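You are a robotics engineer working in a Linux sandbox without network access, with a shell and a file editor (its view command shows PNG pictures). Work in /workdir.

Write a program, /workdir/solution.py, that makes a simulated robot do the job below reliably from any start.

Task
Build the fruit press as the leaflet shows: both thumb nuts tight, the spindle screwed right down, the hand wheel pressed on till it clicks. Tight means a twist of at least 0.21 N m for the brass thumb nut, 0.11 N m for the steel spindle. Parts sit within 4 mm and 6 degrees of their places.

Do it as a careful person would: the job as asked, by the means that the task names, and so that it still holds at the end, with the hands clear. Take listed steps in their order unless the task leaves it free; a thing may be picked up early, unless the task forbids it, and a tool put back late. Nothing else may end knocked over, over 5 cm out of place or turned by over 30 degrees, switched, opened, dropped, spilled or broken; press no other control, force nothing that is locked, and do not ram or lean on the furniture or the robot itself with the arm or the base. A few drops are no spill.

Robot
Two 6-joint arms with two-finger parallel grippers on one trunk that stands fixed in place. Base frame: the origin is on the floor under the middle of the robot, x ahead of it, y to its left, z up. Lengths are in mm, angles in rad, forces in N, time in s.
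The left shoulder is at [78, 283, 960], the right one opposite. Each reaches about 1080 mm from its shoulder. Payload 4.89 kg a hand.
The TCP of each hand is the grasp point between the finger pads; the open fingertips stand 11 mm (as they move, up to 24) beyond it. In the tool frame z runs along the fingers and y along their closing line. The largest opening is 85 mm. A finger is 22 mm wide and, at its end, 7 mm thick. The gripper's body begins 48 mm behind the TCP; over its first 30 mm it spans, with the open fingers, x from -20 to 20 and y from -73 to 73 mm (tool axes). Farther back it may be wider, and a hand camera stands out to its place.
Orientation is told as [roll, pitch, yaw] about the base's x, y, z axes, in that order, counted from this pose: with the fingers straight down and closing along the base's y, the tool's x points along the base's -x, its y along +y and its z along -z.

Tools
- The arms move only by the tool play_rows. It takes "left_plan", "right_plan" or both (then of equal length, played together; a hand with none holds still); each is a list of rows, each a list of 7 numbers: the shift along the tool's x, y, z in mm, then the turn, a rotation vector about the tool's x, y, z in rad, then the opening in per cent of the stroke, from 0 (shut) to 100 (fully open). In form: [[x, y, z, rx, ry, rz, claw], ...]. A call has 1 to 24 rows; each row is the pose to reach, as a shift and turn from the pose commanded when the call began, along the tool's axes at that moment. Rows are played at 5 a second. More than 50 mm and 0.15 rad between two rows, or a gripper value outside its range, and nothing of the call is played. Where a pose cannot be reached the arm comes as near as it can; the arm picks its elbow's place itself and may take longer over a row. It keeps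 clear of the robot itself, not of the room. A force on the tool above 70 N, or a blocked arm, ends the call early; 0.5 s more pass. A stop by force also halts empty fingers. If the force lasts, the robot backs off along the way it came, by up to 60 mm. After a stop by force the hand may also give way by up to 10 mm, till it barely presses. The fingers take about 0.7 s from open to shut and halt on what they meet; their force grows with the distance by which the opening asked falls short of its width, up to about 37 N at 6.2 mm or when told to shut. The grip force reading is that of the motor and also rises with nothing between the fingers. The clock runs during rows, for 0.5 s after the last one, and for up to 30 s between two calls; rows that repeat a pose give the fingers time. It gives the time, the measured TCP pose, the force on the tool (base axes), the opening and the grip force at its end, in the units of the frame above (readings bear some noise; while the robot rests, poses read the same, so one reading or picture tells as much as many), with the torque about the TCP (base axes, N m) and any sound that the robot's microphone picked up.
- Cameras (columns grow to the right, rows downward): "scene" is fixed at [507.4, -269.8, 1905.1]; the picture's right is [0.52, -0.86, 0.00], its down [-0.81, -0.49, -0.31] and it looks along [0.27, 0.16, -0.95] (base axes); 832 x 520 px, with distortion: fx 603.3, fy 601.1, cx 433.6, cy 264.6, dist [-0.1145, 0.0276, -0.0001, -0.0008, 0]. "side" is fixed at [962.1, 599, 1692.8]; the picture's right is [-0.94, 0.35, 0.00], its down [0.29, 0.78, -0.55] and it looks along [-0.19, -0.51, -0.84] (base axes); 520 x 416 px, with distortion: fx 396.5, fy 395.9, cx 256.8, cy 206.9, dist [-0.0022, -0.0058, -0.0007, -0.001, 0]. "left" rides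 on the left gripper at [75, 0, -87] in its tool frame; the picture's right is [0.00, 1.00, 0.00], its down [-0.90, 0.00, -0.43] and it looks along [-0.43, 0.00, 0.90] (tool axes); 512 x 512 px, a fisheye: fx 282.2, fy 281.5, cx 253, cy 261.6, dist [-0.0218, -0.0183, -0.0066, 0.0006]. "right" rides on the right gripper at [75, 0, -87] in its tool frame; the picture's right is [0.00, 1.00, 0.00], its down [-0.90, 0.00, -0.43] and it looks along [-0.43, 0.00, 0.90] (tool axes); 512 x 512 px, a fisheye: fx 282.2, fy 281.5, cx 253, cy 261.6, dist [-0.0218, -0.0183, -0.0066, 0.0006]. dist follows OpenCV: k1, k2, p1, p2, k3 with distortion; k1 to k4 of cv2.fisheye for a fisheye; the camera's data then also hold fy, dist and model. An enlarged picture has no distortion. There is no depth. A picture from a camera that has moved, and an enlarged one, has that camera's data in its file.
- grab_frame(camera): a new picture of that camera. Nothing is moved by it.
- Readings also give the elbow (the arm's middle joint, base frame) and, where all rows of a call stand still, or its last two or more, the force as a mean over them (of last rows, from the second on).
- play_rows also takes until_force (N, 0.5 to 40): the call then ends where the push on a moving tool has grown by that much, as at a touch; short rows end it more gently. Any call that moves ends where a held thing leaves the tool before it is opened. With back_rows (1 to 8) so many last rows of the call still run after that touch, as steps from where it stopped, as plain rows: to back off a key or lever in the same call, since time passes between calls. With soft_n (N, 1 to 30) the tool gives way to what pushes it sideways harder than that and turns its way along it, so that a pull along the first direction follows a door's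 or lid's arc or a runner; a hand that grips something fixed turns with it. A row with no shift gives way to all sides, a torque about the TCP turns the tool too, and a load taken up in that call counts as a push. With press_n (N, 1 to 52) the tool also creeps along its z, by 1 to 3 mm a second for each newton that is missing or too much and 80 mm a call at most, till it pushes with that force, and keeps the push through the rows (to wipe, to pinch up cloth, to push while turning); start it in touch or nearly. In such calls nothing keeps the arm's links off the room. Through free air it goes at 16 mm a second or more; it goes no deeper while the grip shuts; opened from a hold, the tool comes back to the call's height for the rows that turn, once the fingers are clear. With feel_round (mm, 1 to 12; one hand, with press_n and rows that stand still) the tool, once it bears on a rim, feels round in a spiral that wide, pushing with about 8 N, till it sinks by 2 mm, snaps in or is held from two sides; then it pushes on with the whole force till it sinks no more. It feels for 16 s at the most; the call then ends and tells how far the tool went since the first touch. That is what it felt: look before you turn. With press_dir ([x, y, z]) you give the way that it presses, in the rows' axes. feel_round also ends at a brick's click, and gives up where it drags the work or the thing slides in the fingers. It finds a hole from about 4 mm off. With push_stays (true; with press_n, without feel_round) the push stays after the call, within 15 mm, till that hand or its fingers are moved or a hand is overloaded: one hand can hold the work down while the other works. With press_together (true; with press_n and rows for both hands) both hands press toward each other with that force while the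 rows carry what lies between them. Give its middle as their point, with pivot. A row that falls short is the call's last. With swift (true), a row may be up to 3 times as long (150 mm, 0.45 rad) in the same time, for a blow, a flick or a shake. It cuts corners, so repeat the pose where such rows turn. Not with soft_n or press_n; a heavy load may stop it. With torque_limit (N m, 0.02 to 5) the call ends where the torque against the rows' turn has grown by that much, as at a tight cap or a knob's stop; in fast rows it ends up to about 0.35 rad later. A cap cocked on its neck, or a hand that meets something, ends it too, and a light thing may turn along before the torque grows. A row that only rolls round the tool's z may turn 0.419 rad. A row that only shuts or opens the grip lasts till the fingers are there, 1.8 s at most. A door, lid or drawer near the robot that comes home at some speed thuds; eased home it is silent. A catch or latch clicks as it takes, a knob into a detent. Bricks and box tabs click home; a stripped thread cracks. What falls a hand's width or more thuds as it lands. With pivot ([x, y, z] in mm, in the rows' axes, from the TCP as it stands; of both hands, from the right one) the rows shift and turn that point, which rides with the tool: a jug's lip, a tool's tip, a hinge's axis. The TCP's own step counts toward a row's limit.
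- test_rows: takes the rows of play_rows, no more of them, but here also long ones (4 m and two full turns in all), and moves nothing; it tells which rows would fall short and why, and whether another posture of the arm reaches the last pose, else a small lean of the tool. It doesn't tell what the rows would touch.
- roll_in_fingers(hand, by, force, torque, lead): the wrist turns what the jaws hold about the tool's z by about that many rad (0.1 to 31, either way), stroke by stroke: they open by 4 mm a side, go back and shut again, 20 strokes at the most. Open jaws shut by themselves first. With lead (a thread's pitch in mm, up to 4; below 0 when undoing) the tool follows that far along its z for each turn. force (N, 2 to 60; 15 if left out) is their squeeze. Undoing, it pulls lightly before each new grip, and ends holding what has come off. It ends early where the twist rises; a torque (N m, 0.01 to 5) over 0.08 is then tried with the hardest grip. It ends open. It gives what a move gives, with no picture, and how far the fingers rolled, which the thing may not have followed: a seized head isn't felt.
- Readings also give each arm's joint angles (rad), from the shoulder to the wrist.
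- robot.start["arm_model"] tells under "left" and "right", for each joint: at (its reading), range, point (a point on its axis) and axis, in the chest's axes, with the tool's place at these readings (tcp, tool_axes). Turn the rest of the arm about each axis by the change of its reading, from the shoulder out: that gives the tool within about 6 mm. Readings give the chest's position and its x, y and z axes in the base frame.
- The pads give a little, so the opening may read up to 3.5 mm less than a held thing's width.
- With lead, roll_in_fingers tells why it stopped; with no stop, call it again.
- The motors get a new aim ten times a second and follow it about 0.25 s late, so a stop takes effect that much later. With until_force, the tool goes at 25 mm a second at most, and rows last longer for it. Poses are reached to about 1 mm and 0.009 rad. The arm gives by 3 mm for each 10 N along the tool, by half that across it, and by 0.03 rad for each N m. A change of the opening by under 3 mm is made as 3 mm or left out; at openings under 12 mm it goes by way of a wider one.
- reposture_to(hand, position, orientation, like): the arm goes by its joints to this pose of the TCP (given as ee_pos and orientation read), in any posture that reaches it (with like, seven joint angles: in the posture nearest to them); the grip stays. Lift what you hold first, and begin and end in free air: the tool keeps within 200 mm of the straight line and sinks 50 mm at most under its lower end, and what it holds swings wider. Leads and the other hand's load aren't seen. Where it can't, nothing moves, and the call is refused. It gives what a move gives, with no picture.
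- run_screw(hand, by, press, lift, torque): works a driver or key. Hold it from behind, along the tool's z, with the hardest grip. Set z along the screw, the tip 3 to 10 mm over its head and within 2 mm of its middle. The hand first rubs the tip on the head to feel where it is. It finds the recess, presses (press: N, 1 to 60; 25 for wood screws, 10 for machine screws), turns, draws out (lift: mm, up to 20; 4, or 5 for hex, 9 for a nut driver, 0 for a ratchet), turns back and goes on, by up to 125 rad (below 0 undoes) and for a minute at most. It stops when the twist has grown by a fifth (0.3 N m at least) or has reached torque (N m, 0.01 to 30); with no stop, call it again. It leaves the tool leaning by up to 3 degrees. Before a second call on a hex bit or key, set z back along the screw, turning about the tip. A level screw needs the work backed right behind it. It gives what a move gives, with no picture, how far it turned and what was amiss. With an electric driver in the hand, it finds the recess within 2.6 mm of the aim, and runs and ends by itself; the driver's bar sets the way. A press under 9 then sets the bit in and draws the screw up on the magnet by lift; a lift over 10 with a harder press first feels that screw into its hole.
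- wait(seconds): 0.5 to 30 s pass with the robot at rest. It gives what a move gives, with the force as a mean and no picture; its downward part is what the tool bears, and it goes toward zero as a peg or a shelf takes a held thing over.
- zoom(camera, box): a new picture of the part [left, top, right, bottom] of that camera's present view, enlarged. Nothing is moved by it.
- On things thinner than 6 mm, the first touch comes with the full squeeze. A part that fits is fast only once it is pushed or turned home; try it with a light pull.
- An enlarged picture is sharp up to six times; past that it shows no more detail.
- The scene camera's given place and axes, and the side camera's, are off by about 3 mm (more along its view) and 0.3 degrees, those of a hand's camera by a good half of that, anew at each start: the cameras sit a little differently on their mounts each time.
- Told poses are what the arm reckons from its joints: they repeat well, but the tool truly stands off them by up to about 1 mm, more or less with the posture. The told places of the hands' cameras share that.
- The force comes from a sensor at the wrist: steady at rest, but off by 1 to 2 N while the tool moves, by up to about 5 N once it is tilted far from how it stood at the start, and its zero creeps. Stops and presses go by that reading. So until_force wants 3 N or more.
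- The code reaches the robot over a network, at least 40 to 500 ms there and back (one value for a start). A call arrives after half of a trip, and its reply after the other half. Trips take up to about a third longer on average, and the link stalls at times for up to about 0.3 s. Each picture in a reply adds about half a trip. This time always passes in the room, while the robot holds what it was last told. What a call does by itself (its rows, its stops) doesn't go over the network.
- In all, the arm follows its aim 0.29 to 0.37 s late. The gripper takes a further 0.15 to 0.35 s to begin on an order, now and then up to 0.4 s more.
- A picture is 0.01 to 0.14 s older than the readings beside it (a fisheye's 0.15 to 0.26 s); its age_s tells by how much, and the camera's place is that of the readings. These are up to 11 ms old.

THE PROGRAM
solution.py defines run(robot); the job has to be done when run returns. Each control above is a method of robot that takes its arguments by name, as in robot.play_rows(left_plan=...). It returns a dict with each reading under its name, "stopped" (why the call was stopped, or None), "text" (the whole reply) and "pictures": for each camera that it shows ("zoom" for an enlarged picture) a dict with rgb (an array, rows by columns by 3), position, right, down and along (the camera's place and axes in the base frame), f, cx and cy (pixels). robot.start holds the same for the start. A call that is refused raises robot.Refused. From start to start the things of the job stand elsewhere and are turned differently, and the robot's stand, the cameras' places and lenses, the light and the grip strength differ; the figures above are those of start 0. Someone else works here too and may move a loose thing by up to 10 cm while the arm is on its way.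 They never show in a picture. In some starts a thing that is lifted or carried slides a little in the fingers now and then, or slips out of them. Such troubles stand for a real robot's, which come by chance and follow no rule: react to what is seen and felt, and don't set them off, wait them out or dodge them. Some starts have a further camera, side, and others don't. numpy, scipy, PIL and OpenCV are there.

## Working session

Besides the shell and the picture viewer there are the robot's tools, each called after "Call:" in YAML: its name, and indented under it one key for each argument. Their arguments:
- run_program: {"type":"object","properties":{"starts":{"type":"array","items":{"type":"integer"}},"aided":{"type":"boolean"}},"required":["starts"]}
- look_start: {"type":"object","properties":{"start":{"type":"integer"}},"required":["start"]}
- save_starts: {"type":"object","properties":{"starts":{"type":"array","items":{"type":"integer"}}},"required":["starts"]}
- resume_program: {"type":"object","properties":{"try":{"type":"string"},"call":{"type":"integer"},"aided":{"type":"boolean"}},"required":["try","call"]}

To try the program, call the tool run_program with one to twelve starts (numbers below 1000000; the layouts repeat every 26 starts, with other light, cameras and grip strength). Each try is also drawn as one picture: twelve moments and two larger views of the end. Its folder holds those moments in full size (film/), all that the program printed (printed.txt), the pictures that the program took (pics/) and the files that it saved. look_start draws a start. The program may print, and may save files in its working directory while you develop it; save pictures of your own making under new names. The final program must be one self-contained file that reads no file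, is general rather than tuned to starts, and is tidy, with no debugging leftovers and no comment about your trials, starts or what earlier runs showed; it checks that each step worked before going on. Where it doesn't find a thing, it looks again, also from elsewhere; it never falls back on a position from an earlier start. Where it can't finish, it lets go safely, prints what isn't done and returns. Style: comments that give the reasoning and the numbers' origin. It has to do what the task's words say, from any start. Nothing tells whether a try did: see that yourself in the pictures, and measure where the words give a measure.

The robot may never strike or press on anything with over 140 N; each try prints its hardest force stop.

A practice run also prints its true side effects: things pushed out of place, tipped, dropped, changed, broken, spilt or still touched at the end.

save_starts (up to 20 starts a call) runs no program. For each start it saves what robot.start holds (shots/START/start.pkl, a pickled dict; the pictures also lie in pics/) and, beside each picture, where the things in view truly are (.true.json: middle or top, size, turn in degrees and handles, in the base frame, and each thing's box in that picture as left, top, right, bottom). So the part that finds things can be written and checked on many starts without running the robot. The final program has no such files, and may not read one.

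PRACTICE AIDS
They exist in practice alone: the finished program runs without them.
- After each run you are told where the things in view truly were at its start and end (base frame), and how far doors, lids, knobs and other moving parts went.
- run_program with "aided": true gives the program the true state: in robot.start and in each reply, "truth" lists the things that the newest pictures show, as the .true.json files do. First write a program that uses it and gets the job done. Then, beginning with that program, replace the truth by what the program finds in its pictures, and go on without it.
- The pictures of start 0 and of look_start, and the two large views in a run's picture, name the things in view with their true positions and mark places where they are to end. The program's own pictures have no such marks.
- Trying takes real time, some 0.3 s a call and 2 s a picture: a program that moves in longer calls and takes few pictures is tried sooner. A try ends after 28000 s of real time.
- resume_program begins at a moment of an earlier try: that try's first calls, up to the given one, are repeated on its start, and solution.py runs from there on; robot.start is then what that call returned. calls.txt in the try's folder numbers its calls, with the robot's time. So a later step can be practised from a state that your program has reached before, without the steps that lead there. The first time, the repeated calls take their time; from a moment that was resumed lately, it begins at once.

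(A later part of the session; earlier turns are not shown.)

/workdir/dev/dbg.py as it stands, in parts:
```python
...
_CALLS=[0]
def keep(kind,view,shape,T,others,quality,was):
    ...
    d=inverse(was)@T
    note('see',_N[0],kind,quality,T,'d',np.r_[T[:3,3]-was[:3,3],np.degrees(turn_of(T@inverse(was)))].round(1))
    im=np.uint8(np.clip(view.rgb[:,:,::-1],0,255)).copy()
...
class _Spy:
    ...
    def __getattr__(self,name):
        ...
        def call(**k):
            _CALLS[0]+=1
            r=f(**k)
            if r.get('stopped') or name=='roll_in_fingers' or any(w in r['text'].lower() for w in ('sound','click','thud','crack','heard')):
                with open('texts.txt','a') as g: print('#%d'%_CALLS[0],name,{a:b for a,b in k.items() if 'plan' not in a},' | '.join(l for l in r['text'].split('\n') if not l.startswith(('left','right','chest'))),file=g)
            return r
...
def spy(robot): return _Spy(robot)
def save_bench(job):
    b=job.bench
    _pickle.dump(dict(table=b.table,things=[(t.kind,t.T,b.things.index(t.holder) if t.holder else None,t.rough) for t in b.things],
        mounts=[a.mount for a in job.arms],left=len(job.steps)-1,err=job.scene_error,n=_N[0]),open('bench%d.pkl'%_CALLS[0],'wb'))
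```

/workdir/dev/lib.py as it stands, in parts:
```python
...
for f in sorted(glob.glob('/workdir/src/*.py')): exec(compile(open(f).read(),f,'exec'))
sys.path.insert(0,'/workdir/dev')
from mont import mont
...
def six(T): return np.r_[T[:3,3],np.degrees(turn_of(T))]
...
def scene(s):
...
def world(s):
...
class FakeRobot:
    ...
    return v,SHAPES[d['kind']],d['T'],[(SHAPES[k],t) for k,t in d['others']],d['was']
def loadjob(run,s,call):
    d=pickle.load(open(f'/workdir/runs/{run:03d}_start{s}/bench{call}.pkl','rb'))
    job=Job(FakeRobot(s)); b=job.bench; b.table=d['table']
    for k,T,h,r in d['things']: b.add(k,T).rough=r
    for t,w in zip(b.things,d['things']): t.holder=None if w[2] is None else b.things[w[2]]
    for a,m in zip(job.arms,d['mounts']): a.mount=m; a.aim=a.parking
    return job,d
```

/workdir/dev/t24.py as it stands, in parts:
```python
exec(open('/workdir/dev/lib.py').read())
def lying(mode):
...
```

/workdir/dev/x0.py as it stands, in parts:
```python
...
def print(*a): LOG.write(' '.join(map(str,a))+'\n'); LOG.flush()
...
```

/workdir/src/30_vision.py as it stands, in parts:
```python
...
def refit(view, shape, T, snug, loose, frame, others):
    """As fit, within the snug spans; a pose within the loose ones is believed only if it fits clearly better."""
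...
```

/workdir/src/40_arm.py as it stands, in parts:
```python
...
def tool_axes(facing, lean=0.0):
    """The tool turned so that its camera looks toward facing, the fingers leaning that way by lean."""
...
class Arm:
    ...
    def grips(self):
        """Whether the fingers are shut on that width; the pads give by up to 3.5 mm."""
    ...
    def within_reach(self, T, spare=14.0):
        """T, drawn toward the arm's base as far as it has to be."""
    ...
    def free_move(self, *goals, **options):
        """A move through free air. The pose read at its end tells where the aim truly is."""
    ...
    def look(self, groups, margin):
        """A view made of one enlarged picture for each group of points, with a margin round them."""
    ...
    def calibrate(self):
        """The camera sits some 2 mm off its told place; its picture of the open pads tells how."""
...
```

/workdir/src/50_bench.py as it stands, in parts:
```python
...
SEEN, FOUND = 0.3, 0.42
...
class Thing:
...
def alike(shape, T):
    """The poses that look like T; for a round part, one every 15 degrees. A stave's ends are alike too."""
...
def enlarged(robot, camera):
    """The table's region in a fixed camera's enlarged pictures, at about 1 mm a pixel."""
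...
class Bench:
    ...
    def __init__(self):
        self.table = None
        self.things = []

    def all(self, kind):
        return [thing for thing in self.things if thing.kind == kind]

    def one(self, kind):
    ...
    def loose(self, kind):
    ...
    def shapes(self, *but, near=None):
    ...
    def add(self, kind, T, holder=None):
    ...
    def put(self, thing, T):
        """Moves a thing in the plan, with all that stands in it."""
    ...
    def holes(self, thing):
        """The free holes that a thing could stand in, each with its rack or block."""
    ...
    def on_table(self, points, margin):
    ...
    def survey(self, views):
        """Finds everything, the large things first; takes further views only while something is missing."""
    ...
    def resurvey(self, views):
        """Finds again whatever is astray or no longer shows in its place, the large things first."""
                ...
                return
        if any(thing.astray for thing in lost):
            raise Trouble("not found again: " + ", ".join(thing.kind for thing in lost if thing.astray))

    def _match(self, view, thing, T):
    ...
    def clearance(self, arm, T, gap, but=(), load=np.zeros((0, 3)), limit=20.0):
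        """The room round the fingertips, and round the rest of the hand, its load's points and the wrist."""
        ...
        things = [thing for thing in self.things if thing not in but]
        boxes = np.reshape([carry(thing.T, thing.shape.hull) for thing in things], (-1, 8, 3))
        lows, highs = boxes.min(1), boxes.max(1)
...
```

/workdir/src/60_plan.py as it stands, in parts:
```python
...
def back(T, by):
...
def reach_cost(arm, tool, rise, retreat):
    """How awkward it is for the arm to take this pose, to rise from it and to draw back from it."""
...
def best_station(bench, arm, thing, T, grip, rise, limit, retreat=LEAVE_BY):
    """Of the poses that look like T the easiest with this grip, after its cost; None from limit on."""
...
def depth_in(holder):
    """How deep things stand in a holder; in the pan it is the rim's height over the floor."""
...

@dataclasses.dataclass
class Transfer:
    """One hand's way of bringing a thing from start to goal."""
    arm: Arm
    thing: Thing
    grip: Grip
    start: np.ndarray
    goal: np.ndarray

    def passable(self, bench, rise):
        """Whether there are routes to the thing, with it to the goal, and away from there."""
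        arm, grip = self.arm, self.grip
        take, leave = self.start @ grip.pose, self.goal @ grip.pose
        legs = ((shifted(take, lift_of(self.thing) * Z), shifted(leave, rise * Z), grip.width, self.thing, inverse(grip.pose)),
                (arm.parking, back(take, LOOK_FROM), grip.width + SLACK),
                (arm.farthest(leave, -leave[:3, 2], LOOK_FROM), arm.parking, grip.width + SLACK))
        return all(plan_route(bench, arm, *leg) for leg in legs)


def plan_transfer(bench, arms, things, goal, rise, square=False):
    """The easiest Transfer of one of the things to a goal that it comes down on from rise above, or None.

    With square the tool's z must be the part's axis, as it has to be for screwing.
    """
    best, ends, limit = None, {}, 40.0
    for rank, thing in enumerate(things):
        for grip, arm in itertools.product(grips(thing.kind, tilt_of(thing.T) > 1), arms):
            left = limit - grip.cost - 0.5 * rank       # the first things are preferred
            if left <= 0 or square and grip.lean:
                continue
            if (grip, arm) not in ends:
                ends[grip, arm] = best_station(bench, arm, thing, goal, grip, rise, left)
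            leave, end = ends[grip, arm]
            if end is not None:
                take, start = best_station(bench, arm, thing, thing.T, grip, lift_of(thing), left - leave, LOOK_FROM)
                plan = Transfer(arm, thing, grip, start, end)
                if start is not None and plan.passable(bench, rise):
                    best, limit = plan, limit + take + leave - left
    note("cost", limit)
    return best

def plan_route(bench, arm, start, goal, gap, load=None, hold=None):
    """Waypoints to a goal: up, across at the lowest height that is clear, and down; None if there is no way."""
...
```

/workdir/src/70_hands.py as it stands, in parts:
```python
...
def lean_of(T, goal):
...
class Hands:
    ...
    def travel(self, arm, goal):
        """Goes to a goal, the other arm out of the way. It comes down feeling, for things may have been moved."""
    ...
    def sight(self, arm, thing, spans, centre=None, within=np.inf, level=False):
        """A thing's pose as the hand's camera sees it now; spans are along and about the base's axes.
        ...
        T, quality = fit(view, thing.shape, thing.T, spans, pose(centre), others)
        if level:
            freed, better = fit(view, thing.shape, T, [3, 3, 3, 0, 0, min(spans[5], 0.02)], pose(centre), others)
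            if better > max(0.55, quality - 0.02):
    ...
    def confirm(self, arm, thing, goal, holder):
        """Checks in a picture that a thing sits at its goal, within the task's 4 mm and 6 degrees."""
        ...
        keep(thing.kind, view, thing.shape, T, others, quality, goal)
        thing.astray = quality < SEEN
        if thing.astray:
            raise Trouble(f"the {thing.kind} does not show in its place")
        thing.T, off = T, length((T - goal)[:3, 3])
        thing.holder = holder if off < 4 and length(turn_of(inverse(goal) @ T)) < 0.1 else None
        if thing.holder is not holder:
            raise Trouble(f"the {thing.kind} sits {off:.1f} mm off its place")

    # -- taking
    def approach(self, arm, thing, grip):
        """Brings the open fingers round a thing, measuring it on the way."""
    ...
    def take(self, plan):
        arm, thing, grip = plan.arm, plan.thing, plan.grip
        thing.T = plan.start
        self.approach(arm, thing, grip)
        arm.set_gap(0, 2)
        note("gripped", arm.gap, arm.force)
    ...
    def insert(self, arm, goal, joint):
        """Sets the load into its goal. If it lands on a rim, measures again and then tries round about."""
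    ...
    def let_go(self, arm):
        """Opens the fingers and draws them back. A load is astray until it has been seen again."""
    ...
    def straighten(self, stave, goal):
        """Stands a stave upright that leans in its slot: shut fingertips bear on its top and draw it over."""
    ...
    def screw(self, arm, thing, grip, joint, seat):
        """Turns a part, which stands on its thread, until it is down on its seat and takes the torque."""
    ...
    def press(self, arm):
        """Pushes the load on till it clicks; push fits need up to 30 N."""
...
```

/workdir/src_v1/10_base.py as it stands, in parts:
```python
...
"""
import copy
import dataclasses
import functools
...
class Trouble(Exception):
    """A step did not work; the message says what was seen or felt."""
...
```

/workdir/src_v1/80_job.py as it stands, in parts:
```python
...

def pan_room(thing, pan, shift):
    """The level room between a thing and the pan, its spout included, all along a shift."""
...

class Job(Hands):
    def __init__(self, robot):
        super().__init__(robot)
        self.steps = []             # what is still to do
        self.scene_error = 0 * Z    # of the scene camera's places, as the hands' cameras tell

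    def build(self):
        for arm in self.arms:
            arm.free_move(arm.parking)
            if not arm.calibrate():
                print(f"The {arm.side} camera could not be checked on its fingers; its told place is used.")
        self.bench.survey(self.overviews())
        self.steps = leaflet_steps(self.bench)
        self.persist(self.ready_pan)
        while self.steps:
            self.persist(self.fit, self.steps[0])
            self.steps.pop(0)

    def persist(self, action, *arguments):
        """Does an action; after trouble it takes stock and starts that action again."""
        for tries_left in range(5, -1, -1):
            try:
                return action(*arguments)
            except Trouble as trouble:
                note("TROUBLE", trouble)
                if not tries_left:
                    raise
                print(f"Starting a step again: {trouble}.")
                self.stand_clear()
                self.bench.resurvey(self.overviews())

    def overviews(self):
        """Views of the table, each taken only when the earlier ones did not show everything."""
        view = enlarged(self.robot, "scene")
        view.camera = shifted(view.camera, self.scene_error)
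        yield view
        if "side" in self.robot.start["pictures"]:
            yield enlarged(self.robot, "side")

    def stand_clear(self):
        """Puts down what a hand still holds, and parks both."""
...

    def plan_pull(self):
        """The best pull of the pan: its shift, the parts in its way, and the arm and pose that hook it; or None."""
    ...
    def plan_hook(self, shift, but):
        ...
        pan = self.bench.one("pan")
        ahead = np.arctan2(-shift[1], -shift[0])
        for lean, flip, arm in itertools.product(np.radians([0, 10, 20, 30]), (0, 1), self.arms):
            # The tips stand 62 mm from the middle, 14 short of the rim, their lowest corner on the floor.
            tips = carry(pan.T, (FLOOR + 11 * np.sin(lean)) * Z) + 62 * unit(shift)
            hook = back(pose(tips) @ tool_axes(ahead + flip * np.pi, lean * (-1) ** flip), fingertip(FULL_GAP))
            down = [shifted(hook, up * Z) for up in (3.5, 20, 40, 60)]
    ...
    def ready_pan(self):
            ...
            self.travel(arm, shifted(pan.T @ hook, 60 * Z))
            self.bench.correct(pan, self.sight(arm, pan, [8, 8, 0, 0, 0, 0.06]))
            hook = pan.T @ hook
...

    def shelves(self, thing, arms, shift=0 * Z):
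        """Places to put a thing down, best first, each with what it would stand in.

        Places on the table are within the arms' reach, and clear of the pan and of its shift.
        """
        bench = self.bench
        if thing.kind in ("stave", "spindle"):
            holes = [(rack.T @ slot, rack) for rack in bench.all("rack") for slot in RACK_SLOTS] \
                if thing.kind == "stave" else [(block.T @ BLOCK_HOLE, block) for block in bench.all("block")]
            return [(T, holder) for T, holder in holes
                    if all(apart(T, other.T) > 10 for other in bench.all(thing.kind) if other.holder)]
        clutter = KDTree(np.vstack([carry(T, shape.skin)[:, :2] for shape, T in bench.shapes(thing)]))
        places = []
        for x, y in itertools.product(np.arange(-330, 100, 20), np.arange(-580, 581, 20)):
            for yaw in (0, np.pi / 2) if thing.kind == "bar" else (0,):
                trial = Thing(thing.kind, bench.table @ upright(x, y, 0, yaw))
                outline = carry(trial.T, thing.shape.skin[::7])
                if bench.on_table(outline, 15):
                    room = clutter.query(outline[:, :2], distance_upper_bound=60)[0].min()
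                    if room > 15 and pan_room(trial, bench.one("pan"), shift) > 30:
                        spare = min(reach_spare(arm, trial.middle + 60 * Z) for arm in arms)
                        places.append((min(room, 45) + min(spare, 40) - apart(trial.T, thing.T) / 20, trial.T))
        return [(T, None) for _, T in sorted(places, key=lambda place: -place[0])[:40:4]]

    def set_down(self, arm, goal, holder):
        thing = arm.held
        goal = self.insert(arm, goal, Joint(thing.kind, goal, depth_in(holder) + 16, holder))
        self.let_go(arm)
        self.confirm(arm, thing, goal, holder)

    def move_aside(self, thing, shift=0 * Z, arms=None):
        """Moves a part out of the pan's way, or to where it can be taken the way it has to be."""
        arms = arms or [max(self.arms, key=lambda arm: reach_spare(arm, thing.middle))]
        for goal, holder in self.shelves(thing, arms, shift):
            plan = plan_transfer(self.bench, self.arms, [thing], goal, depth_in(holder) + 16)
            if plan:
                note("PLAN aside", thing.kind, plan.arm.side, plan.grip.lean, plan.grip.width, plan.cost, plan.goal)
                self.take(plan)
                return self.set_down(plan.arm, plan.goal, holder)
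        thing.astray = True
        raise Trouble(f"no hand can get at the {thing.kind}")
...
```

```bash
cd /workdir && cat > dev/ed.py <<'E'
def sub(p,*pairs):
    p='/workdir/src/'+p; s=open(p).read()
    for a,b in pairs:
        assert s.count(a)==1,(p,a,s.count(a))
        s=s.replace(a,b)
    open(p,'w').write(s)
def between(p,a,b,new):
    p='/workdir/src/'+p; s=open(p).read(); i=s.index(a); j=s.index(b,i) if b else len(s)
    open(p,'w').write(s[:i]+new+s[j:])
E
python3 - <<'E'
import sys; sys.path.insert(0,'/workdir/dev')
from ed import *
sub('10_base.py',("import copy\n","import collections\nimport copy\n"))
sub('70_hands.py',
('''        thing.astray = quality < SEEN
        if thing.astray:
            raise Trouble(f"the {thing.kind} does not show in its place")
        thing.T, off = T, length((T - goal)[:3, 3])
        thing.holder = holder if off < 4 and length(turn_of(inverse(goal) @ T)) < 0.1 else None
        if thing.holder is not holder:
            raise Trouble(f"the {thing.kind} sits {off:.1f} mm off its place")
''','''        thing.holder, thing.astray = holder, quality < SEEN
        if thing.astray:
            raise Trouble(f"the {thing.kind} does not show in its place")
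        off = length((T - goal)[:3, 3])
        if off > 4 or length(turn_of(inverse(goal) @ T)) > 0.105:
            thing.T, thing.holder = T, None
            raise Trouble(f"the {thing.kind} sits {off:.1f} mm off its place")
        if thing.kind == "stave":
            thing.T = T
'''),
('''        if level:
            freed, better''','''        if thing.kind == "stave" and thing.holder:      # it may lean in its slot
            T, quality = refit(view, thing.shape, T, [1, 1, 0, 0, 0, 0.01], [2, 4, 0, 0.09, 0, 0], T, others)
        if level:
            freed, better'''),
('''        thing.T = plan.start
''','''        thing.T = plan.start
        self.bench.tried[thing, arm, grip] += 1
'''))
sub('50_bench.py',('''        self.things = []

''','''        self.things = []
        self.tried = collections.Counter()      # how often a thing was gone for with an arm and a grip

'''),
('''        if any(thing.astray for thing in lost):
            raise Trouble("not found again: " + ", ".join(thing.kind for thing in lost if thing.astray))
''','''        for thing in lost:
            if thing.fitted:
                print(f"The {thing.kind} was felt to go home, but no camera shows it clearly.")
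                thing.astray = False
        if any(thing.astray for thing in lost):
            raise Trouble("not found again: " + ", ".join(thing.kind for thing in lost if thing.astray))
'''))
sub('60_plan.py',('''            left = limit - grip.cost - 0.5 * rank       # the first things are preferred
''','''            # The first things are preferred, and a way that has not failed yet.
            left = limit - grip.cost - 0.5 * rank - 2 * bench.tried[thing, arm, grip]
'''),
('''ends[grip, arm] = best_station(bench, arm, thing, goal, grip, rise, left)''','''ends[grip, arm] = best_station(bench, arm, thing, goal, grip, rise, limit - grip.cost)'''),
('''            if end is not None:
                take, start''','''            if end is not None and leave < left:
                take, start'''))

between('80_job.py','@dataclasses.dataclass','def pan_room','''@dataclasses.dataclass
class Joint:
    """How a part goes into its place."""
    kind: str
    place: np.ndarray       # its pose in the pan's frame; for a threaded part where the thread takes
    rise: float             # it is measured from this far above, where it is still 12 mm or more clear
    gauge: Thing = None     # the thing that it is measured against
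    within: float = 130.0   # and how much of that, round the place
    aside: float = 0.0      # the look is taken from this far to the side, where the part hides the gauge
    run: float = 0.0        # how far it goes on down when it is screwed or pressed
    lead: float = 0.0       # a thread's pitch
    torque: float = 0.0     # and its twist: a third over the task's, well short of the pads' slipping at 0.45 N m
    along: np.ndarray = None    # the way that the fingers must point, in the pan's frame, if there is no choice
    part: Thing = None
    troubles: int = 0

    @property
    def done(self):
        return self.part is not None and self.part.fitted


def leaflet_steps(bench):
    """The leaflet's steps 2 to 10. The staves go in round the side away from the spout first."""
    pan, ring, hoop, bar = (bench.one(kind) for kind in ("pan", "ring", "hoop", "bar"))
    slot = pose((SLOT_R, 0, FLOOR + SLOT_FLOOR), Z * np.pi / 2)
    staves = [Joint("stave", upright(0, 0, 0, k * np.pi / 4) @ slot, 28, ring) for k in range(8)]
    staves[4].along = unit(0.6 * Y - Z)     # between a post and its neighbour, the hand has to lean aside
    bar_top, spindle_seat = SHOULDER + BAR_H, SHOULDER + BUSH_H - COLLAR_LOW
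    return [
        Joint("ring", pose(FLOOR * Z), 25, pan),
        *staves,
        Joint("hoop", pose((FLOOR + SLOT_FLOOR + STAVE_H + HOOP_ROOF - HOOP_H) * Z), 30, ring),
        Joint("plate", pose(BOSS * Z), 110, hoop),
        Joint("bar", pose(SHOULDER * Z), 50, pan, aside=26),
        *(Joint("nut", pose((x, 0, bar_top + 8)), 40, pan, 45, run=8, lead=1.5, torque=0.28, along=-Z)
          for x in (POST_X, -POST_X)),
        Joint("spindle", pose((spindle_seat + 12) * Z), 50, bar, 55, run=12, lead=3.0, torque=0.16, along=-Z),
        Joint("wheel", pose((spindle_seat + COLLAR_TOP + 1.5) * Z), 36, bar, run=1.5, along=-Z),
    ]


def reach_spare(arm, point, along=-Z):
    """The arm's spare length with the fingers at a point, pointing that way."""
    facing = unit((point - arm.base) * [1, 1, 0])
    side = unit(np.cross(facing, along))
    T = pose(point)
    T[:3, :3] = np.c_[np.cross(side, along), side, along]
    return arm.spare(T)


''')
between('80_job.py','class Job(Hands)','    def plan_pull','''class Job(Hands):
    def __init__(self, robot):
        super().__init__(robot)
        self.steps = []
        self.scene_error = None     # of the scene camera's places, as a hand's camera tells

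    @property
    def pending(self):
        return [joint for joint in self.steps if not joint.done]

    def build(self):
        for arm in self.arms:
            arm.free_move(arm.parking)
            if not arm.calibrate():
                print(f"The {arm.side} camera could not be checked on its fingers; its told place is used.")
        self.bench.survey(self.overviews())
        self.steps = leaflet_steps(self.bench)
        self.work()

    def work(self):
        """Does the first step that is not done. After any trouble it clears its hands and takes stock."""
        troubled = False
        while self.pending:
            try:
                if troubled:
                    self.stand_clear()
                    self.bench.resurvey(self.overviews())
                if self.pending[0].kind == "ring":
                    self.ready_pan()
                self.fit(self.pending[0])
                troubled = False
                save_bench(self)
            except Trouble as trouble:
                note("TROUBLE", trouble)
                troubled, joint = True, (self.pending or self.steps)[0]
                joint.troubles += 1
                if joint.troubles > 7:
                    raise
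                print(f"Taking stock: {trouble}.")

    def overviews(self):
        """Views of the table, each taken only when the earlier ones did not show everything."""
        view = enlarged(self.robot, "scene")
        if self.scene_error is not None:
            view.camera = shifted(view.camera, self.scene_error)
        yield view
        if "side" in self.robot.start["pictures"]:
            yield enlarged(self.robot, "side")
        if self.bench.table is not None:
            front = self.bench.table[:3, 3] - TABLE_HALF[0] * X
            for arm, out in itertools.product(self.arms, (150, 450)):
                below = front + arm.sign * out * Y
                self.travel(arm, arm.within_reach(pose(below + 360 * Z - 20 * X) @ tool_axes(0)))
                corners = np.c_[rectangle(110, 110), np.zeros(4)]
                yield arm.look([below + 220 * X + corner + corners for corner in corners], 20)

    def stand_clear(self):
        """Puts down what a hand still holds, and parks both."""
        for arm in self.arms:
            if arm.held and arm.grips:
                self.put_aside(arm)
            elif arm.held or min(self.bench.clearance(arm, arm.aim, arm.gap)) < 8:
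                self.let_go(arm)
        for arm in self.arms:
            self.travel(arm, arm.parking)

    # -- step 1: the pan, within both arms' reach

    def sight_pan(self):
        """Measures the pan from over its posts; gives the arm that looked."""
        pan = self.bench.one("pan")
        arm = max(self.arms, key=lambda arm: reach_spare(arm, pan.middle))
        facing = np.arctan2(*(pan.middle - arm.base)[1::-1])
        lean = np.clip((40 - reach_spare(arm, pan.middle + 150 * Z)) / 400, 0, 0.6)
        arm.opening = FULL_GAP
        self.travel(arm, arm.within_reach(back(pose(pan.middle) @ tool_axes(facing, lean), 170)))
        T = self.sight(arm, pan, [18, 18, 0, 0, 0, 0.12], level=True)
        if self.scene_error is None:        # the scene camera errs alike on all things
            self.scene_error = (T - pan.T)[:3, 3]
            for thing in self.bench.things:
                thing.T = shifted(thing.T, self.scene_error)
            self.bench.table = shifted(self.bench.table, self.scene_error)
        self.bench.put(pan, T)
        return arm

    def strain(self, T):
        """How hard it is to reach all places on a pan at T. Where it may, a hand leans to reach farther."""
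        total = 0.0
        for joint in self.pending:
            top = carry(T @ joint.place, (SHAPES[joint.kind].bounds[1][2] + 15) * Z)
            costs = []
            for arm in self.arms:
                fetch = max(reach_spare(arm, thing.middle) for thing in self.bench.loose(joint.kind))
                if joint.along is None:
                    spare = reach_spare(arm, top + 30 * Z)
                    costs.append((max(0, 20 - spare) / 70) ** 2 + min(3, (max(0, 20 - fetch) / 70) ** 2))
                else:
                    spare = reach_spare(arm, top + (50 if joint.run else 10) * Z, T[:3, :3] @ joint.along)
                    costs.append(min(4 * np.exp(-spare / 12), 30 - spare / 10) + 4 * (fetch < 15))
            total += min(costs)
        return total

''')
sub('80_job.py',
('''        ahead = np.arctan2(-shift[1], -shift[0])
        for lean, flip, arm in itertools.product(np.radians([0, 10, 20, 30]), (0, 1), self.arms):
''','''        for lean, sense, arm in itertools.product(np.radians([0, 10, 20, 30]), (1, -1), self.arms):
            facing = np.arctan2(*(-sense * shift)[1::-1])       # the camera may be on either side
'''),
("tool_axes(ahead + flip * np.pi, lean * (-1) ** flip)","tool_axes(facing, sense * lean)"),
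("self.bench.correct(pan, self.sight(arm, pan, [8, 8, 0, 0, 0, 0.06]))","pan.T = self.sight(arm, pan, [8, 8, 0, 0, 0, 0.06])"))
between('80_job.py','    def shelves(',None,'''    def shelves(self, thing, arms, shift=0 * Z):
        """Places to put a thing down, best first, each with what it would stand in.

        Places on the table are within the arms' reach, and clear of the pan and of its shift.
        """
        bench = self.bench
        yield from bench.holes(thing)
        if thing.kind == "spindle":     # it cannot stand on its tip
            return
        clutter = KDTree(np.vstack([carry(T, shape.skin)[:, :2] for shape, T in bench.shapes(thing)]))
        places = []
        for x, y in itertools.product(np.arange(-330, 100, 20), np.arange(-580, 581, 20)):
            for yaw in (0, np.pi / 2) if thing.shape.period == np.pi else (0,):
                trial = Thing(thing.kind, bench.table @ upright(x, y, 0, yaw))
                outline = carry(trial.T, thing.shape.skin[::7])
                if bench.on_table(outline, 15):
                    room = clutter.query(outline[:, :2], distance_upper_bound=60)[0].min()
                    if room > 15 and pan_room(trial, bench.one("pan"), shift) > 30:
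                        spare = min(reach_spare(arm, trial.middle + 60 * Z) for arm in arms)
                        places.append((min(room, 45) + min(spare, 40) - apart(trial.T, thing.T) / 20, trial.T))
        for _, T in sorted(places, key=lambda place: -place[0])[:60:4]:
            yield T, None

    def set_down(self, arm, goal, holder):
        thing = arm.held
        goal = self.insert(arm, goal, Joint(thing.kind, goal, depth_in(holder) + 16, holder))
        self.let_go(arm)
        self.confirm(arm, thing, goal, holder)

    def move_aside(self, thing, shift=0 * Z, arms=None):
        """Moves a part out of the pan's way, or to where it can be taken the way it has to be."""
        arms = arms or [max(self.arms, key=lambda arm: reach_spare(arm, thing.middle))]
        for goal, holder in self.shelves(thing, arms, shift):
            plan = plan_transfer(self.bench, self.arms, [thing], goal, depth_in(holder) + 16)
            if plan:
                note("PLAN aside", thing.kind, plan.arm.side, plan.grip.lean, plan.grip.width, plan.goal)
                self.take(plan)
                return self.set_down(plan.arm, plan.goal, holder)
        thing.astray = True
        raise Trouble(f"no hand can get at the {thing.kind}")

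    def put_aside(self, arm):
        """Puts down a load that did not go in, to take it afresh."""
        thing = arm.held
        grip = types.SimpleNamespace(pose=inverse(arm.hold), width=arm.width)
        for goal, holder in self.shelves(thing, [arm]):
            rise = depth_in(holder) + 16
            goal = best_station(self.bench, arm, thing, goal, grip, rise, 40.0)[1]
            if goal is not None and plan_route(self.bench, arm, arm.aim, shifted(goal, rise * Z) @ grip.pose,
                                               arm.gap, thing, arm.hold):
                return self.set_down(arm, goal, holder)
        raise Trouble(f"there is no place to put the {thing.kind} down")

    # -- steps 2 to 10

    def plan(self, joint, things):
        """How one of the things gets to the joint, if need be after a stopover."""
        for _ in range(3):
            goal = self.bench.one("pan").T @ joint.place
            plan = plan_transfer(self.bench, self.arms, things, goal, joint.rise, square=joint.run > 0)
            if plan:
                note("PLAN", joint.kind, plan.arm.side, plan.grip.lean, plan.grip.width)
                return plan
            self.move_aside(things[0], arms=self.arms)
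        raise Trouble(f"no hand can bring the {joint.kind} to its place")

    def fit(self, joint):
        pan = self.bench.one("pan")
        if joint.kind == "hoop":
            self.check_staves()
        # Lying staves go first, while there is room for a low hand; then far ones, for a leaning hand wants
        # room on the near side. A part that a broken-off attempt has left in the joint leaves no choice.
        things = sorted(self.bench.loose(joint.kind), key=lambda thing: (tilt_of(thing.T) < 1, -thing.T[0, 3]))
        begun = [thing for thing in things if length((thing.T - pan.T @ joint.place)[:3, 3]) < 16]
        plan = self.plan(joint, begun or things)
        arm, thing, on_pan = plan.arm, plan.thing, inverse(pan.T) @ plan.goal
        if begun and joint.lead:        # it is on its thread, and must not be pulled
            goal, thing.T = plan.goal, plan.start
            self.approach(arm, thing, plan.grip)
        else:
            self.take(plan)
            goal = self.insert(arm, pan.T @ on_pan, joint)
            thing.T = upright(*(arm.measured @ arm.hold)[:3, 3], yaw_of(goal))
        goal, joint.part = shifted(goal, -joint.run * Z), thing
        if joint.lead:
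            self.screw(arm, thing, plan.grip, joint, goal[2, 3])
        elif joint.run:
            self.press(arm)
        if joint.run:                   # the twist and the height, or the click, have shown that it is home
            thing.T, thing.holder, arm.held = goal, pan, None
        self.let_go(arm)
        if not joint.run:
            self.confirm(arm, thing, goal, pan)
            self.true_up(joint)

    def true_up(self, joint):
        """A stave that leans by under 3 degrees rights itself; one past that stays so, and would miss the hoop."""
        for _ in range(3):
            goal = self.bench.one("pan").T @ joint.place
            if lean_of(joint.part.T, goal) > 0.035:
                note("STRAIGHTEN", lean_of(joint.part.T, goal))
                self.straighten(joint.part, goal)

    def check_staves(self):
        pan, arm = self.bench.one("pan"), self.sight_pan()
        staves = [joint for joint in self.steps if joint.kind == "stave"]
        for joint in staves:
            self.confirm(arm, joint.part, pan.T @ joint.place, pan)
        for joint in staves:
            self.true_up(joint)


def run(robot):
    robot = spy(robot)
    job = Job(robot)
    try:
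        job.build()
    except (Trouble, robot.Refused) as trouble:
        left = ", ".join(joint.kind for joint in job.pending) or "all parts"
        print(f"Not finished: {trouble}. Still to fit: {left}.")
    try:
        job.stand_clear()
    except (Trouble, robot.Refused) as trouble:
        print(f"The hands could not be parked: {trouble}.")
''')
sub('70_hands.py',("carry(thing.T, thing.shape.hull)","carry(thing.T, thing.shape.hull)"))
E
python3 - <<'E'
p='/workdir/dev/dbg.py'; s=open(p).read()
s=s[:s.index('def save_bench')]+'''def save_bench(job):
    b=job.bench
    _pickle.dump(dict(table=b.table,things=[(t.kind,t.T,b.things.index(t.holder) if t.holder else None,t.astray) for t in b.things],
        mounts=[a.mount for a in job.arms],sags=[a.sag for a in job.arms],aims=[a.aim for a in job.arms],
        parts=[b.things.index(j.part) if j.part else None for j in job.steps],err=job.scene_error,n=_N[0]),open('bench%d.pkl'%_CALLS[0],'wb'))
def load_bench(job,d):
    b=job.bench; b.table=d['table']
    for k,T,h,r in d['things']: b.add(k,T).astray=r
    for t,w in zip(b.things,d['things']): t.holder=None if w[2] is None else b.things[w[2]]
    for a,m,g in zip(job.arms,d['mounts'],d['sags']): a.mount=m; a.sag=g; a.aim=a.measured; a.adrift=True
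    job.steps=leaflet_steps(b); job.scene_error=d['err']; _N[0]=d['n']
    for j,k in zip(job.steps,d['parts']): j.part=None if k is None else b.things[k]
_TRUTH=[None]
_NAMES=dict(pan='pan',ring='ring',stave='stave',hoop='hoop',plate='plate',bar='bar',nut='nut',spindle='spindle')
def _true(kind,T):
    c=carry(T,np.mean(SHAPES[kind].bounds,0))
    L=[t for t in _TRUTH[0] or [] if kind in _NAMES and t['name'].split()[-1]==kind]
    if not L: return ''
    t=min(L,key=lambda t:length(t['centre']-c)); e=(c-t['centre']).round().astype(int)
    return ('ERR%s'%e.tolist() if np.abs(e).max()>2 else '')+(' TILT%d'%t['tilt'] if t['tilt']>1 else '')
'''
s=s.replace("np.degrees(turn_of(T@inverse(was)))].round(1))","np.degrees(turn_of(T@inverse(was)))].round(1),_true(kind,T))")
s=s.replace("            r=f(**k)\n","            r=f(**k)\n            if name=='zoom': _TRUTH[0]=r.get('truth')\n")
s=s.replace("if r.get('stopped') or name","if r.get('stopped') and 'as much as was asked' not in r['stopped'] or name")
open(p,'w').write(s)
p='/workdir/dev/lib.py'; s=open(p).read()
s=s[:s.index('def loadjob')]+'''def loadjob(run,s,call):
    ns=dict(globals()); exec(open('/workdir/dev/dbg.py').read(),ns)
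    d=pickle.load(open(f'/workdir/runs/{run:03d}_start{s}/bench{call}.pkl','rb'))
    job=Job(FakeRobot(s)); ns['load_bench'](job,d)
    for a,T in zip(job.arms,d['aims']): a.aim=T
    return job
'''
open(p,'w').write(s)
E
cat > dev/t25.py <<'E'
exec(open('/workdir/dev/lib.py').read())
# offline: pulls and the whole sequence of plans
for s in map(int,sys.argv[1:]):
    job=Job(FakeRobot(s)); b=job.bench=world(s); pan=b.one('pan'); job.steps=leaflet_steps(b); out=[]; t0=time.time(); C=[0]
    def note(*a):
        if a[0]=='cost': C[0]=a[1]
    def tag(p): return f'{p.thing.kind[:3]}:{p.arm.side[0]}{int(round(np.degrees(p.grip.lean)))}'+('e' if p.grip.width==30 else '')+(f'c{C[0]:.0f}' if C[0]>5 else '')
    def take(p): job.last=p
    def set_down(arm,goal,holder): job.last.thing.T=goal; job.last.thing.holder=holder; out.append('ASIDE-'+tag(job.last))
    job.take=take; job.set_down=set_down
    try:
        for _ in range(3):
            pull=job.plan_pull()
            if not pull: break
            for th in pull[1]: job.move_aside(th,pull[0])
            pan.T=shifted(pan.T,pull[0]); out.append('PULL%s'%pull[0][:2].round())
        out.append('strain%.1f'%job.strain(pan.T))
        for j in job.steps:
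            p=job.plan(j,sorted(b.loose(j.kind),key=lambda t:-t.T[0,3])); out.append(tag(p)); p.thing.T=shifted(p.goal,-j.run*Z); p.thing.holder=pan; j.part=p.thing
    except Trouble as e: out.append('FAIL '+str(e))
    print(s,' '.join(out),'%.0fs'%(time.time()-t0),flush=True)
E
(timeout 560 python3 dev/t25.py 0 2 4 6 8 10 12 14 16 > dbg/a.txt 2>&1 &  timeout 560 python3 dev/t25.py 5 15 1 3 7 9 11 13 17 > dbg/b.txt 2>&1; wait); cat dbg/a.txt dbg/b.txt
```

```text
0 strain0.3 rin:r0 sta:l-15e sta:r0 sta:l15 sta:l15 sta:l45 sta:l0 sta:l0 sta:l0 hoo:r0 pla:r0 bar:l-15 nut:r0 nut:l0 spi:r0 whe:r0 45s
2 strain1.7 rin:r0 sta:l-15e sta:r15 sta:l30 sta:l15 sta:l45 sta:l0 sta:l0 sta:l0 hoo:r0 pla:r0 bar:r0 nut:r0 nut:l0 spi:r0 whe:r0 41s
4 PULL[-75.   0.] strain0.2 rin:r0 sta:l-15e sta:r-15 sta:l15 sta:l15 sta:l45 sta:l0 sta:l0 sta:l0 hoo:r0 pla:r0 bar:l-15 nut:r0 nut:r0 spi:r0 whe:r0 45s
6 strain0.2 rin:r0 sta:r-30e sta:r0 sta:r0 sta:l15 sta:l-45 sta:l15 sta:r15 sta:l15 hoo:r0 pla:r0 bar:r0 nut:r0 nut:r0 ASIDE-spi:r30 spi:r0 whe:r0 44s
8 PULL[-39. -23.] strain0.3 rin:r0 sta:r-15e sta:r15 sta:r-15 sta:l15 sta:l45 sta:l15 sta:l0 sta:l30c8 hoo:r0 pla:r0 bar:r0 nut:r0 nut:r0 ASIDE-spi:r60c8 spi:r0 whe:r0 78s
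10 PULL[-90.   0.] strain0.2 rin:r0 sta:l0e sta:l0 sta:l15 sta:l15 sta:l45 sta:l0 sta:l0 sta:l0 hoo:r0 pla:r0 bar:l0 nut:r0 nut:l0 spi:r0 whe:r0 34s
12 PULL[-120.    0.] strain0.4 rin:r0 sta:l-15e sta:l-15 sta:l0 sta:l0 sta:l45 sta:l0 sta:l0 sta:l0 hoo:r0 pla:r0 bar:l0 nut:r0 nut:r0 spi:r0 whe:r0 35s
14 ASIDE-nut:l0 PULL[-120.    0.] strain0.1 rin:r0 sta:l0e sta:l0 sta:l0 sta:l0 sta:l45 sta:l0 sta:l0 sta:l0 hoo:r0 pla:r0 bar:l0 nut:r0 nut:l0 ASIDE-spi:r45 spi:r0 whe:r0 24s
16 ASIDE-pla:r0 ASIDE-nut:l0 PULL[ -60. -104.] strain0.5 rin:r0 sta:l0e sta:l0 sta:l0 sta:l0 sta:l45 sta:l0 sta:l0 sta:l0 hoo:r0 pla:r0 bar:l0 nut:l0 nut:r0 spi:r0 whe:r0 22s
5 strain4.2 rin:r0 sta:l-15e sta:l15 sta:l0 sta:l0 sta:r-30c9 sta:l0 sta:l0 sta:l0 hoo:r0 pla:r0 bar:r0 nut:r0 nut:r0 spi:r0 whe:r0 29s
15 FAIL no hand can get at the bar 17s
1 strain1.0 rin:r0 sta:l-30e sta:r0 sta:r-15 sta:l15 sta:l-45 sta:l15 sta:r0 sta:r0 hoo:r0 pla:r0 bar:l30 nut:r0 nut:r0 spi:r0 whe:r0 40s
3 strain1.5 rin:r0 sta:l-15e sta:l15 sta:l15 sta:l15 sta:l45 sta:l0 sta:l0 sta:l0 hoo:r0 pla:r0 bar:l-15 nut:r0 nut:l0 ASIDE-spi:r60c5 spi:r0 whe:r0 33s
7 PULL[-45.   0.] strain0.2 rin:r0 sta:l-15e sta:r-15 sta:r-15 sta:l15 sta:l45 sta:l0 sta:l0 sta:l0 hoo:r0 pla:r0 bar:l15 nut:r0 nut:r0 ASIDE-spi:r60c6 spi:r0 whe:r0 54s
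9 strain0.4 rin:r0 sta:l-15e sta:r15 sta:l15 sta:l15 sta:l45 sta:l0 sta:l0 sta:l0 hoo:r0 pla:r0 bar:r0 nut:r0 nut:l0 ASIDE-spi:r-72c8 spi:r0 whe:r0 37s
11 strain0.3 rin:r0 sta:l-15e sta:r0 sta:l15 sta:l15 sta:l45 sta:l0 sta:l0 sta:l0 hoo:r0 pla:r0 bar:r0 nut:r0 nut:l0 spi:r0 whe:r0 46s
13 PULL[-56. -21.] strain0.2 rin:r0 sta:l0e sta:l0 sta:l0 sta:l0 sta:l45 sta:l0 sta:l0 sta:l0 hoo:r0 pla:l0 bar:l0 nut:r0 nut:l0 spi:r0 whe:r0 32s
17 ASIDE-nut:r0 PULL[-75.   0.] strain0.2 rin:r0 sta:l-15e sta:l15 sta:l15 sta:l15 sta:l45 sta:l0 sta:l0 sta:l0 hoo:r0 pla:r0 bar:r15 nut:r0 nut:l0 spi:r0 whe:r0 43s
```

```bash
cd /workdir && cat > dev/t26.py <<'E'
exec(open('/workdir/dev/lib.py').read())
job=Job(FakeRobot(15)); b=job.bench=world(15); pan=b.one('pan'); job.steps=leaflet_steps(b)
for t in b.things:
    if t.kind!='stave': print(t.kind,six(t.T)[[0,1,5]].round(),end='; ')
pull=job.plan_pull(); print(pull[0],[t.kind for t in pull[1]],job.strain(pan.T),job.strain(shifted(pan.T,pull[0])))
th=b.one('bar')
for g in grips('bar',False):
    for arm in job.arms:
        for v in alike(th.shape,th.T):
            tool=v@g.pose; rc=reach_cost(arm,tool,12,60)
            checks=[(back(tool,by),g.width+SLACK) for by in (0,15,35,LOOK_FROM)]
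            c=np.array([b.clearance(arm,T,gap,(th,),limit=12.) for T,gap in checks]).min(0)
            if rc<100: print(arm.side,round(np.degrees(g.lean)),'reach %.1f'%rc,c.round(1),end=' | ')
print([six(T)[[0,1,5]].round() for T,_ in job.shelves(th,[max(job.arms, key=lambda arm: reach_spare(arm, th.middle))],pull[0])])
E
python3 dev/t26.py; python3 -c "
import cv2,glob; m=cv2.imread(glob.glob('/workdir/shots/15/pics/*scene.png')[0]); cv2.imwrite('/workdir/dbg/m.png',m)"
```

```text
pan [1054.   63.   92.]; rack [943. 295. 173.]; rack [742. 143.  -1.]; ring [ 965. -204.    3.]; hoop [ 929. -348.    0.]; bar [907.  67.  88.]; leaflet [1085. -299.   -3.]; wheel [ 762. -404.    0.]; plate [816. -55.   0.]; block [ 825. -236.    0.]; nut [ 724. -154.    0.]; nut [ 719. -306.    0.]; spindle [ 840. -169.  118.]; [-147.72  -26.05    0.  ] ['bar', 'plate'] 331.31784048225177 190.2250469814641
left -15 reach 1.1 [ 3.4 -0.9] | left 15 reach 1.0 [ 3.4 -0.9] | left -30 reach 0.6 [ 3.3 -1. ] | right -30 reach 2.5 [ 3.3 -1.2] | left 30 reach 0.6 [ 3.3 -1.7] | right 30 reach 2.3 [ 3.3 -1.2] | left -45 reach 0.5 [ 3.2 -2.2] | right -45 reach 1.0 [ 3.2 -1.3] | left 45 reach 0.5 [ 3.2 -4. ] | right 45 reach 0.8 [ 3.2 -1.3] | left -60 reach 0.5 [  2.5 -16.5] | right -60 reach 0.8 [ 2.5 -1.3] | left 60 reach 0.5 [  2.5 -16.5] | right 60 reach 0.6 [  2.5 -12.8] | [array([839., 280.,  90.]), array([839., 360.,  90.]), array([799., 380.,  90.]), array([759., 380.,  90.]), array([839., 420.,  90.]), array([799., 420.,  90.]), array([839., 440.,  90.]), array([859., 420.,  90.]), array([899., 460.,   0.]), array([939., 460.,   0.]), array([839., 460.,  90.]), array([819., 460.,  90.]), array([859., 400.,  90.]), array([879., 480.,   0.]), array([839., 480.,   0.])]
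```

View /workdir/dbg/m.png

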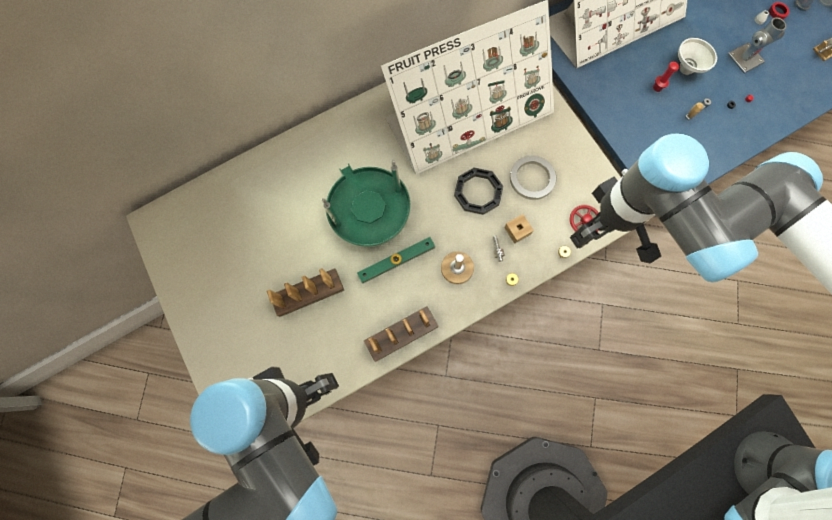

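```bash
cd /workdir; wc -l src/*.py; ls dev
```

```text
   87 src/10_base.py
  355 src/20_shapes.py
  266 src/30_vision.py
  221 src/40_arm.py
  221 src/50_bench.py
  174 src/60_plan.py
  235 src/70_hands.py
  360 src/80_job.py
 1919 total
build.py
collect.py
dbg.py
ed.py
fit0.py
geo.py
lg.sh
lib.py
mont.py
surveyonly.py
t1.py
t10.py
t11.py
t12.py
t13.py
t14.py
t15.py
t16.py
t17.py
t18.py
t19.py
t2.py
t20.py
t21.py
t22.py
t23.py
t24.py
t25.py
t26.py
t3.py
t4.py
t5.py
t6.py
t7.py
t8.py
t9.py
vm.py
x0.py
x1.py
x2.py
x3.py
x4.py
```

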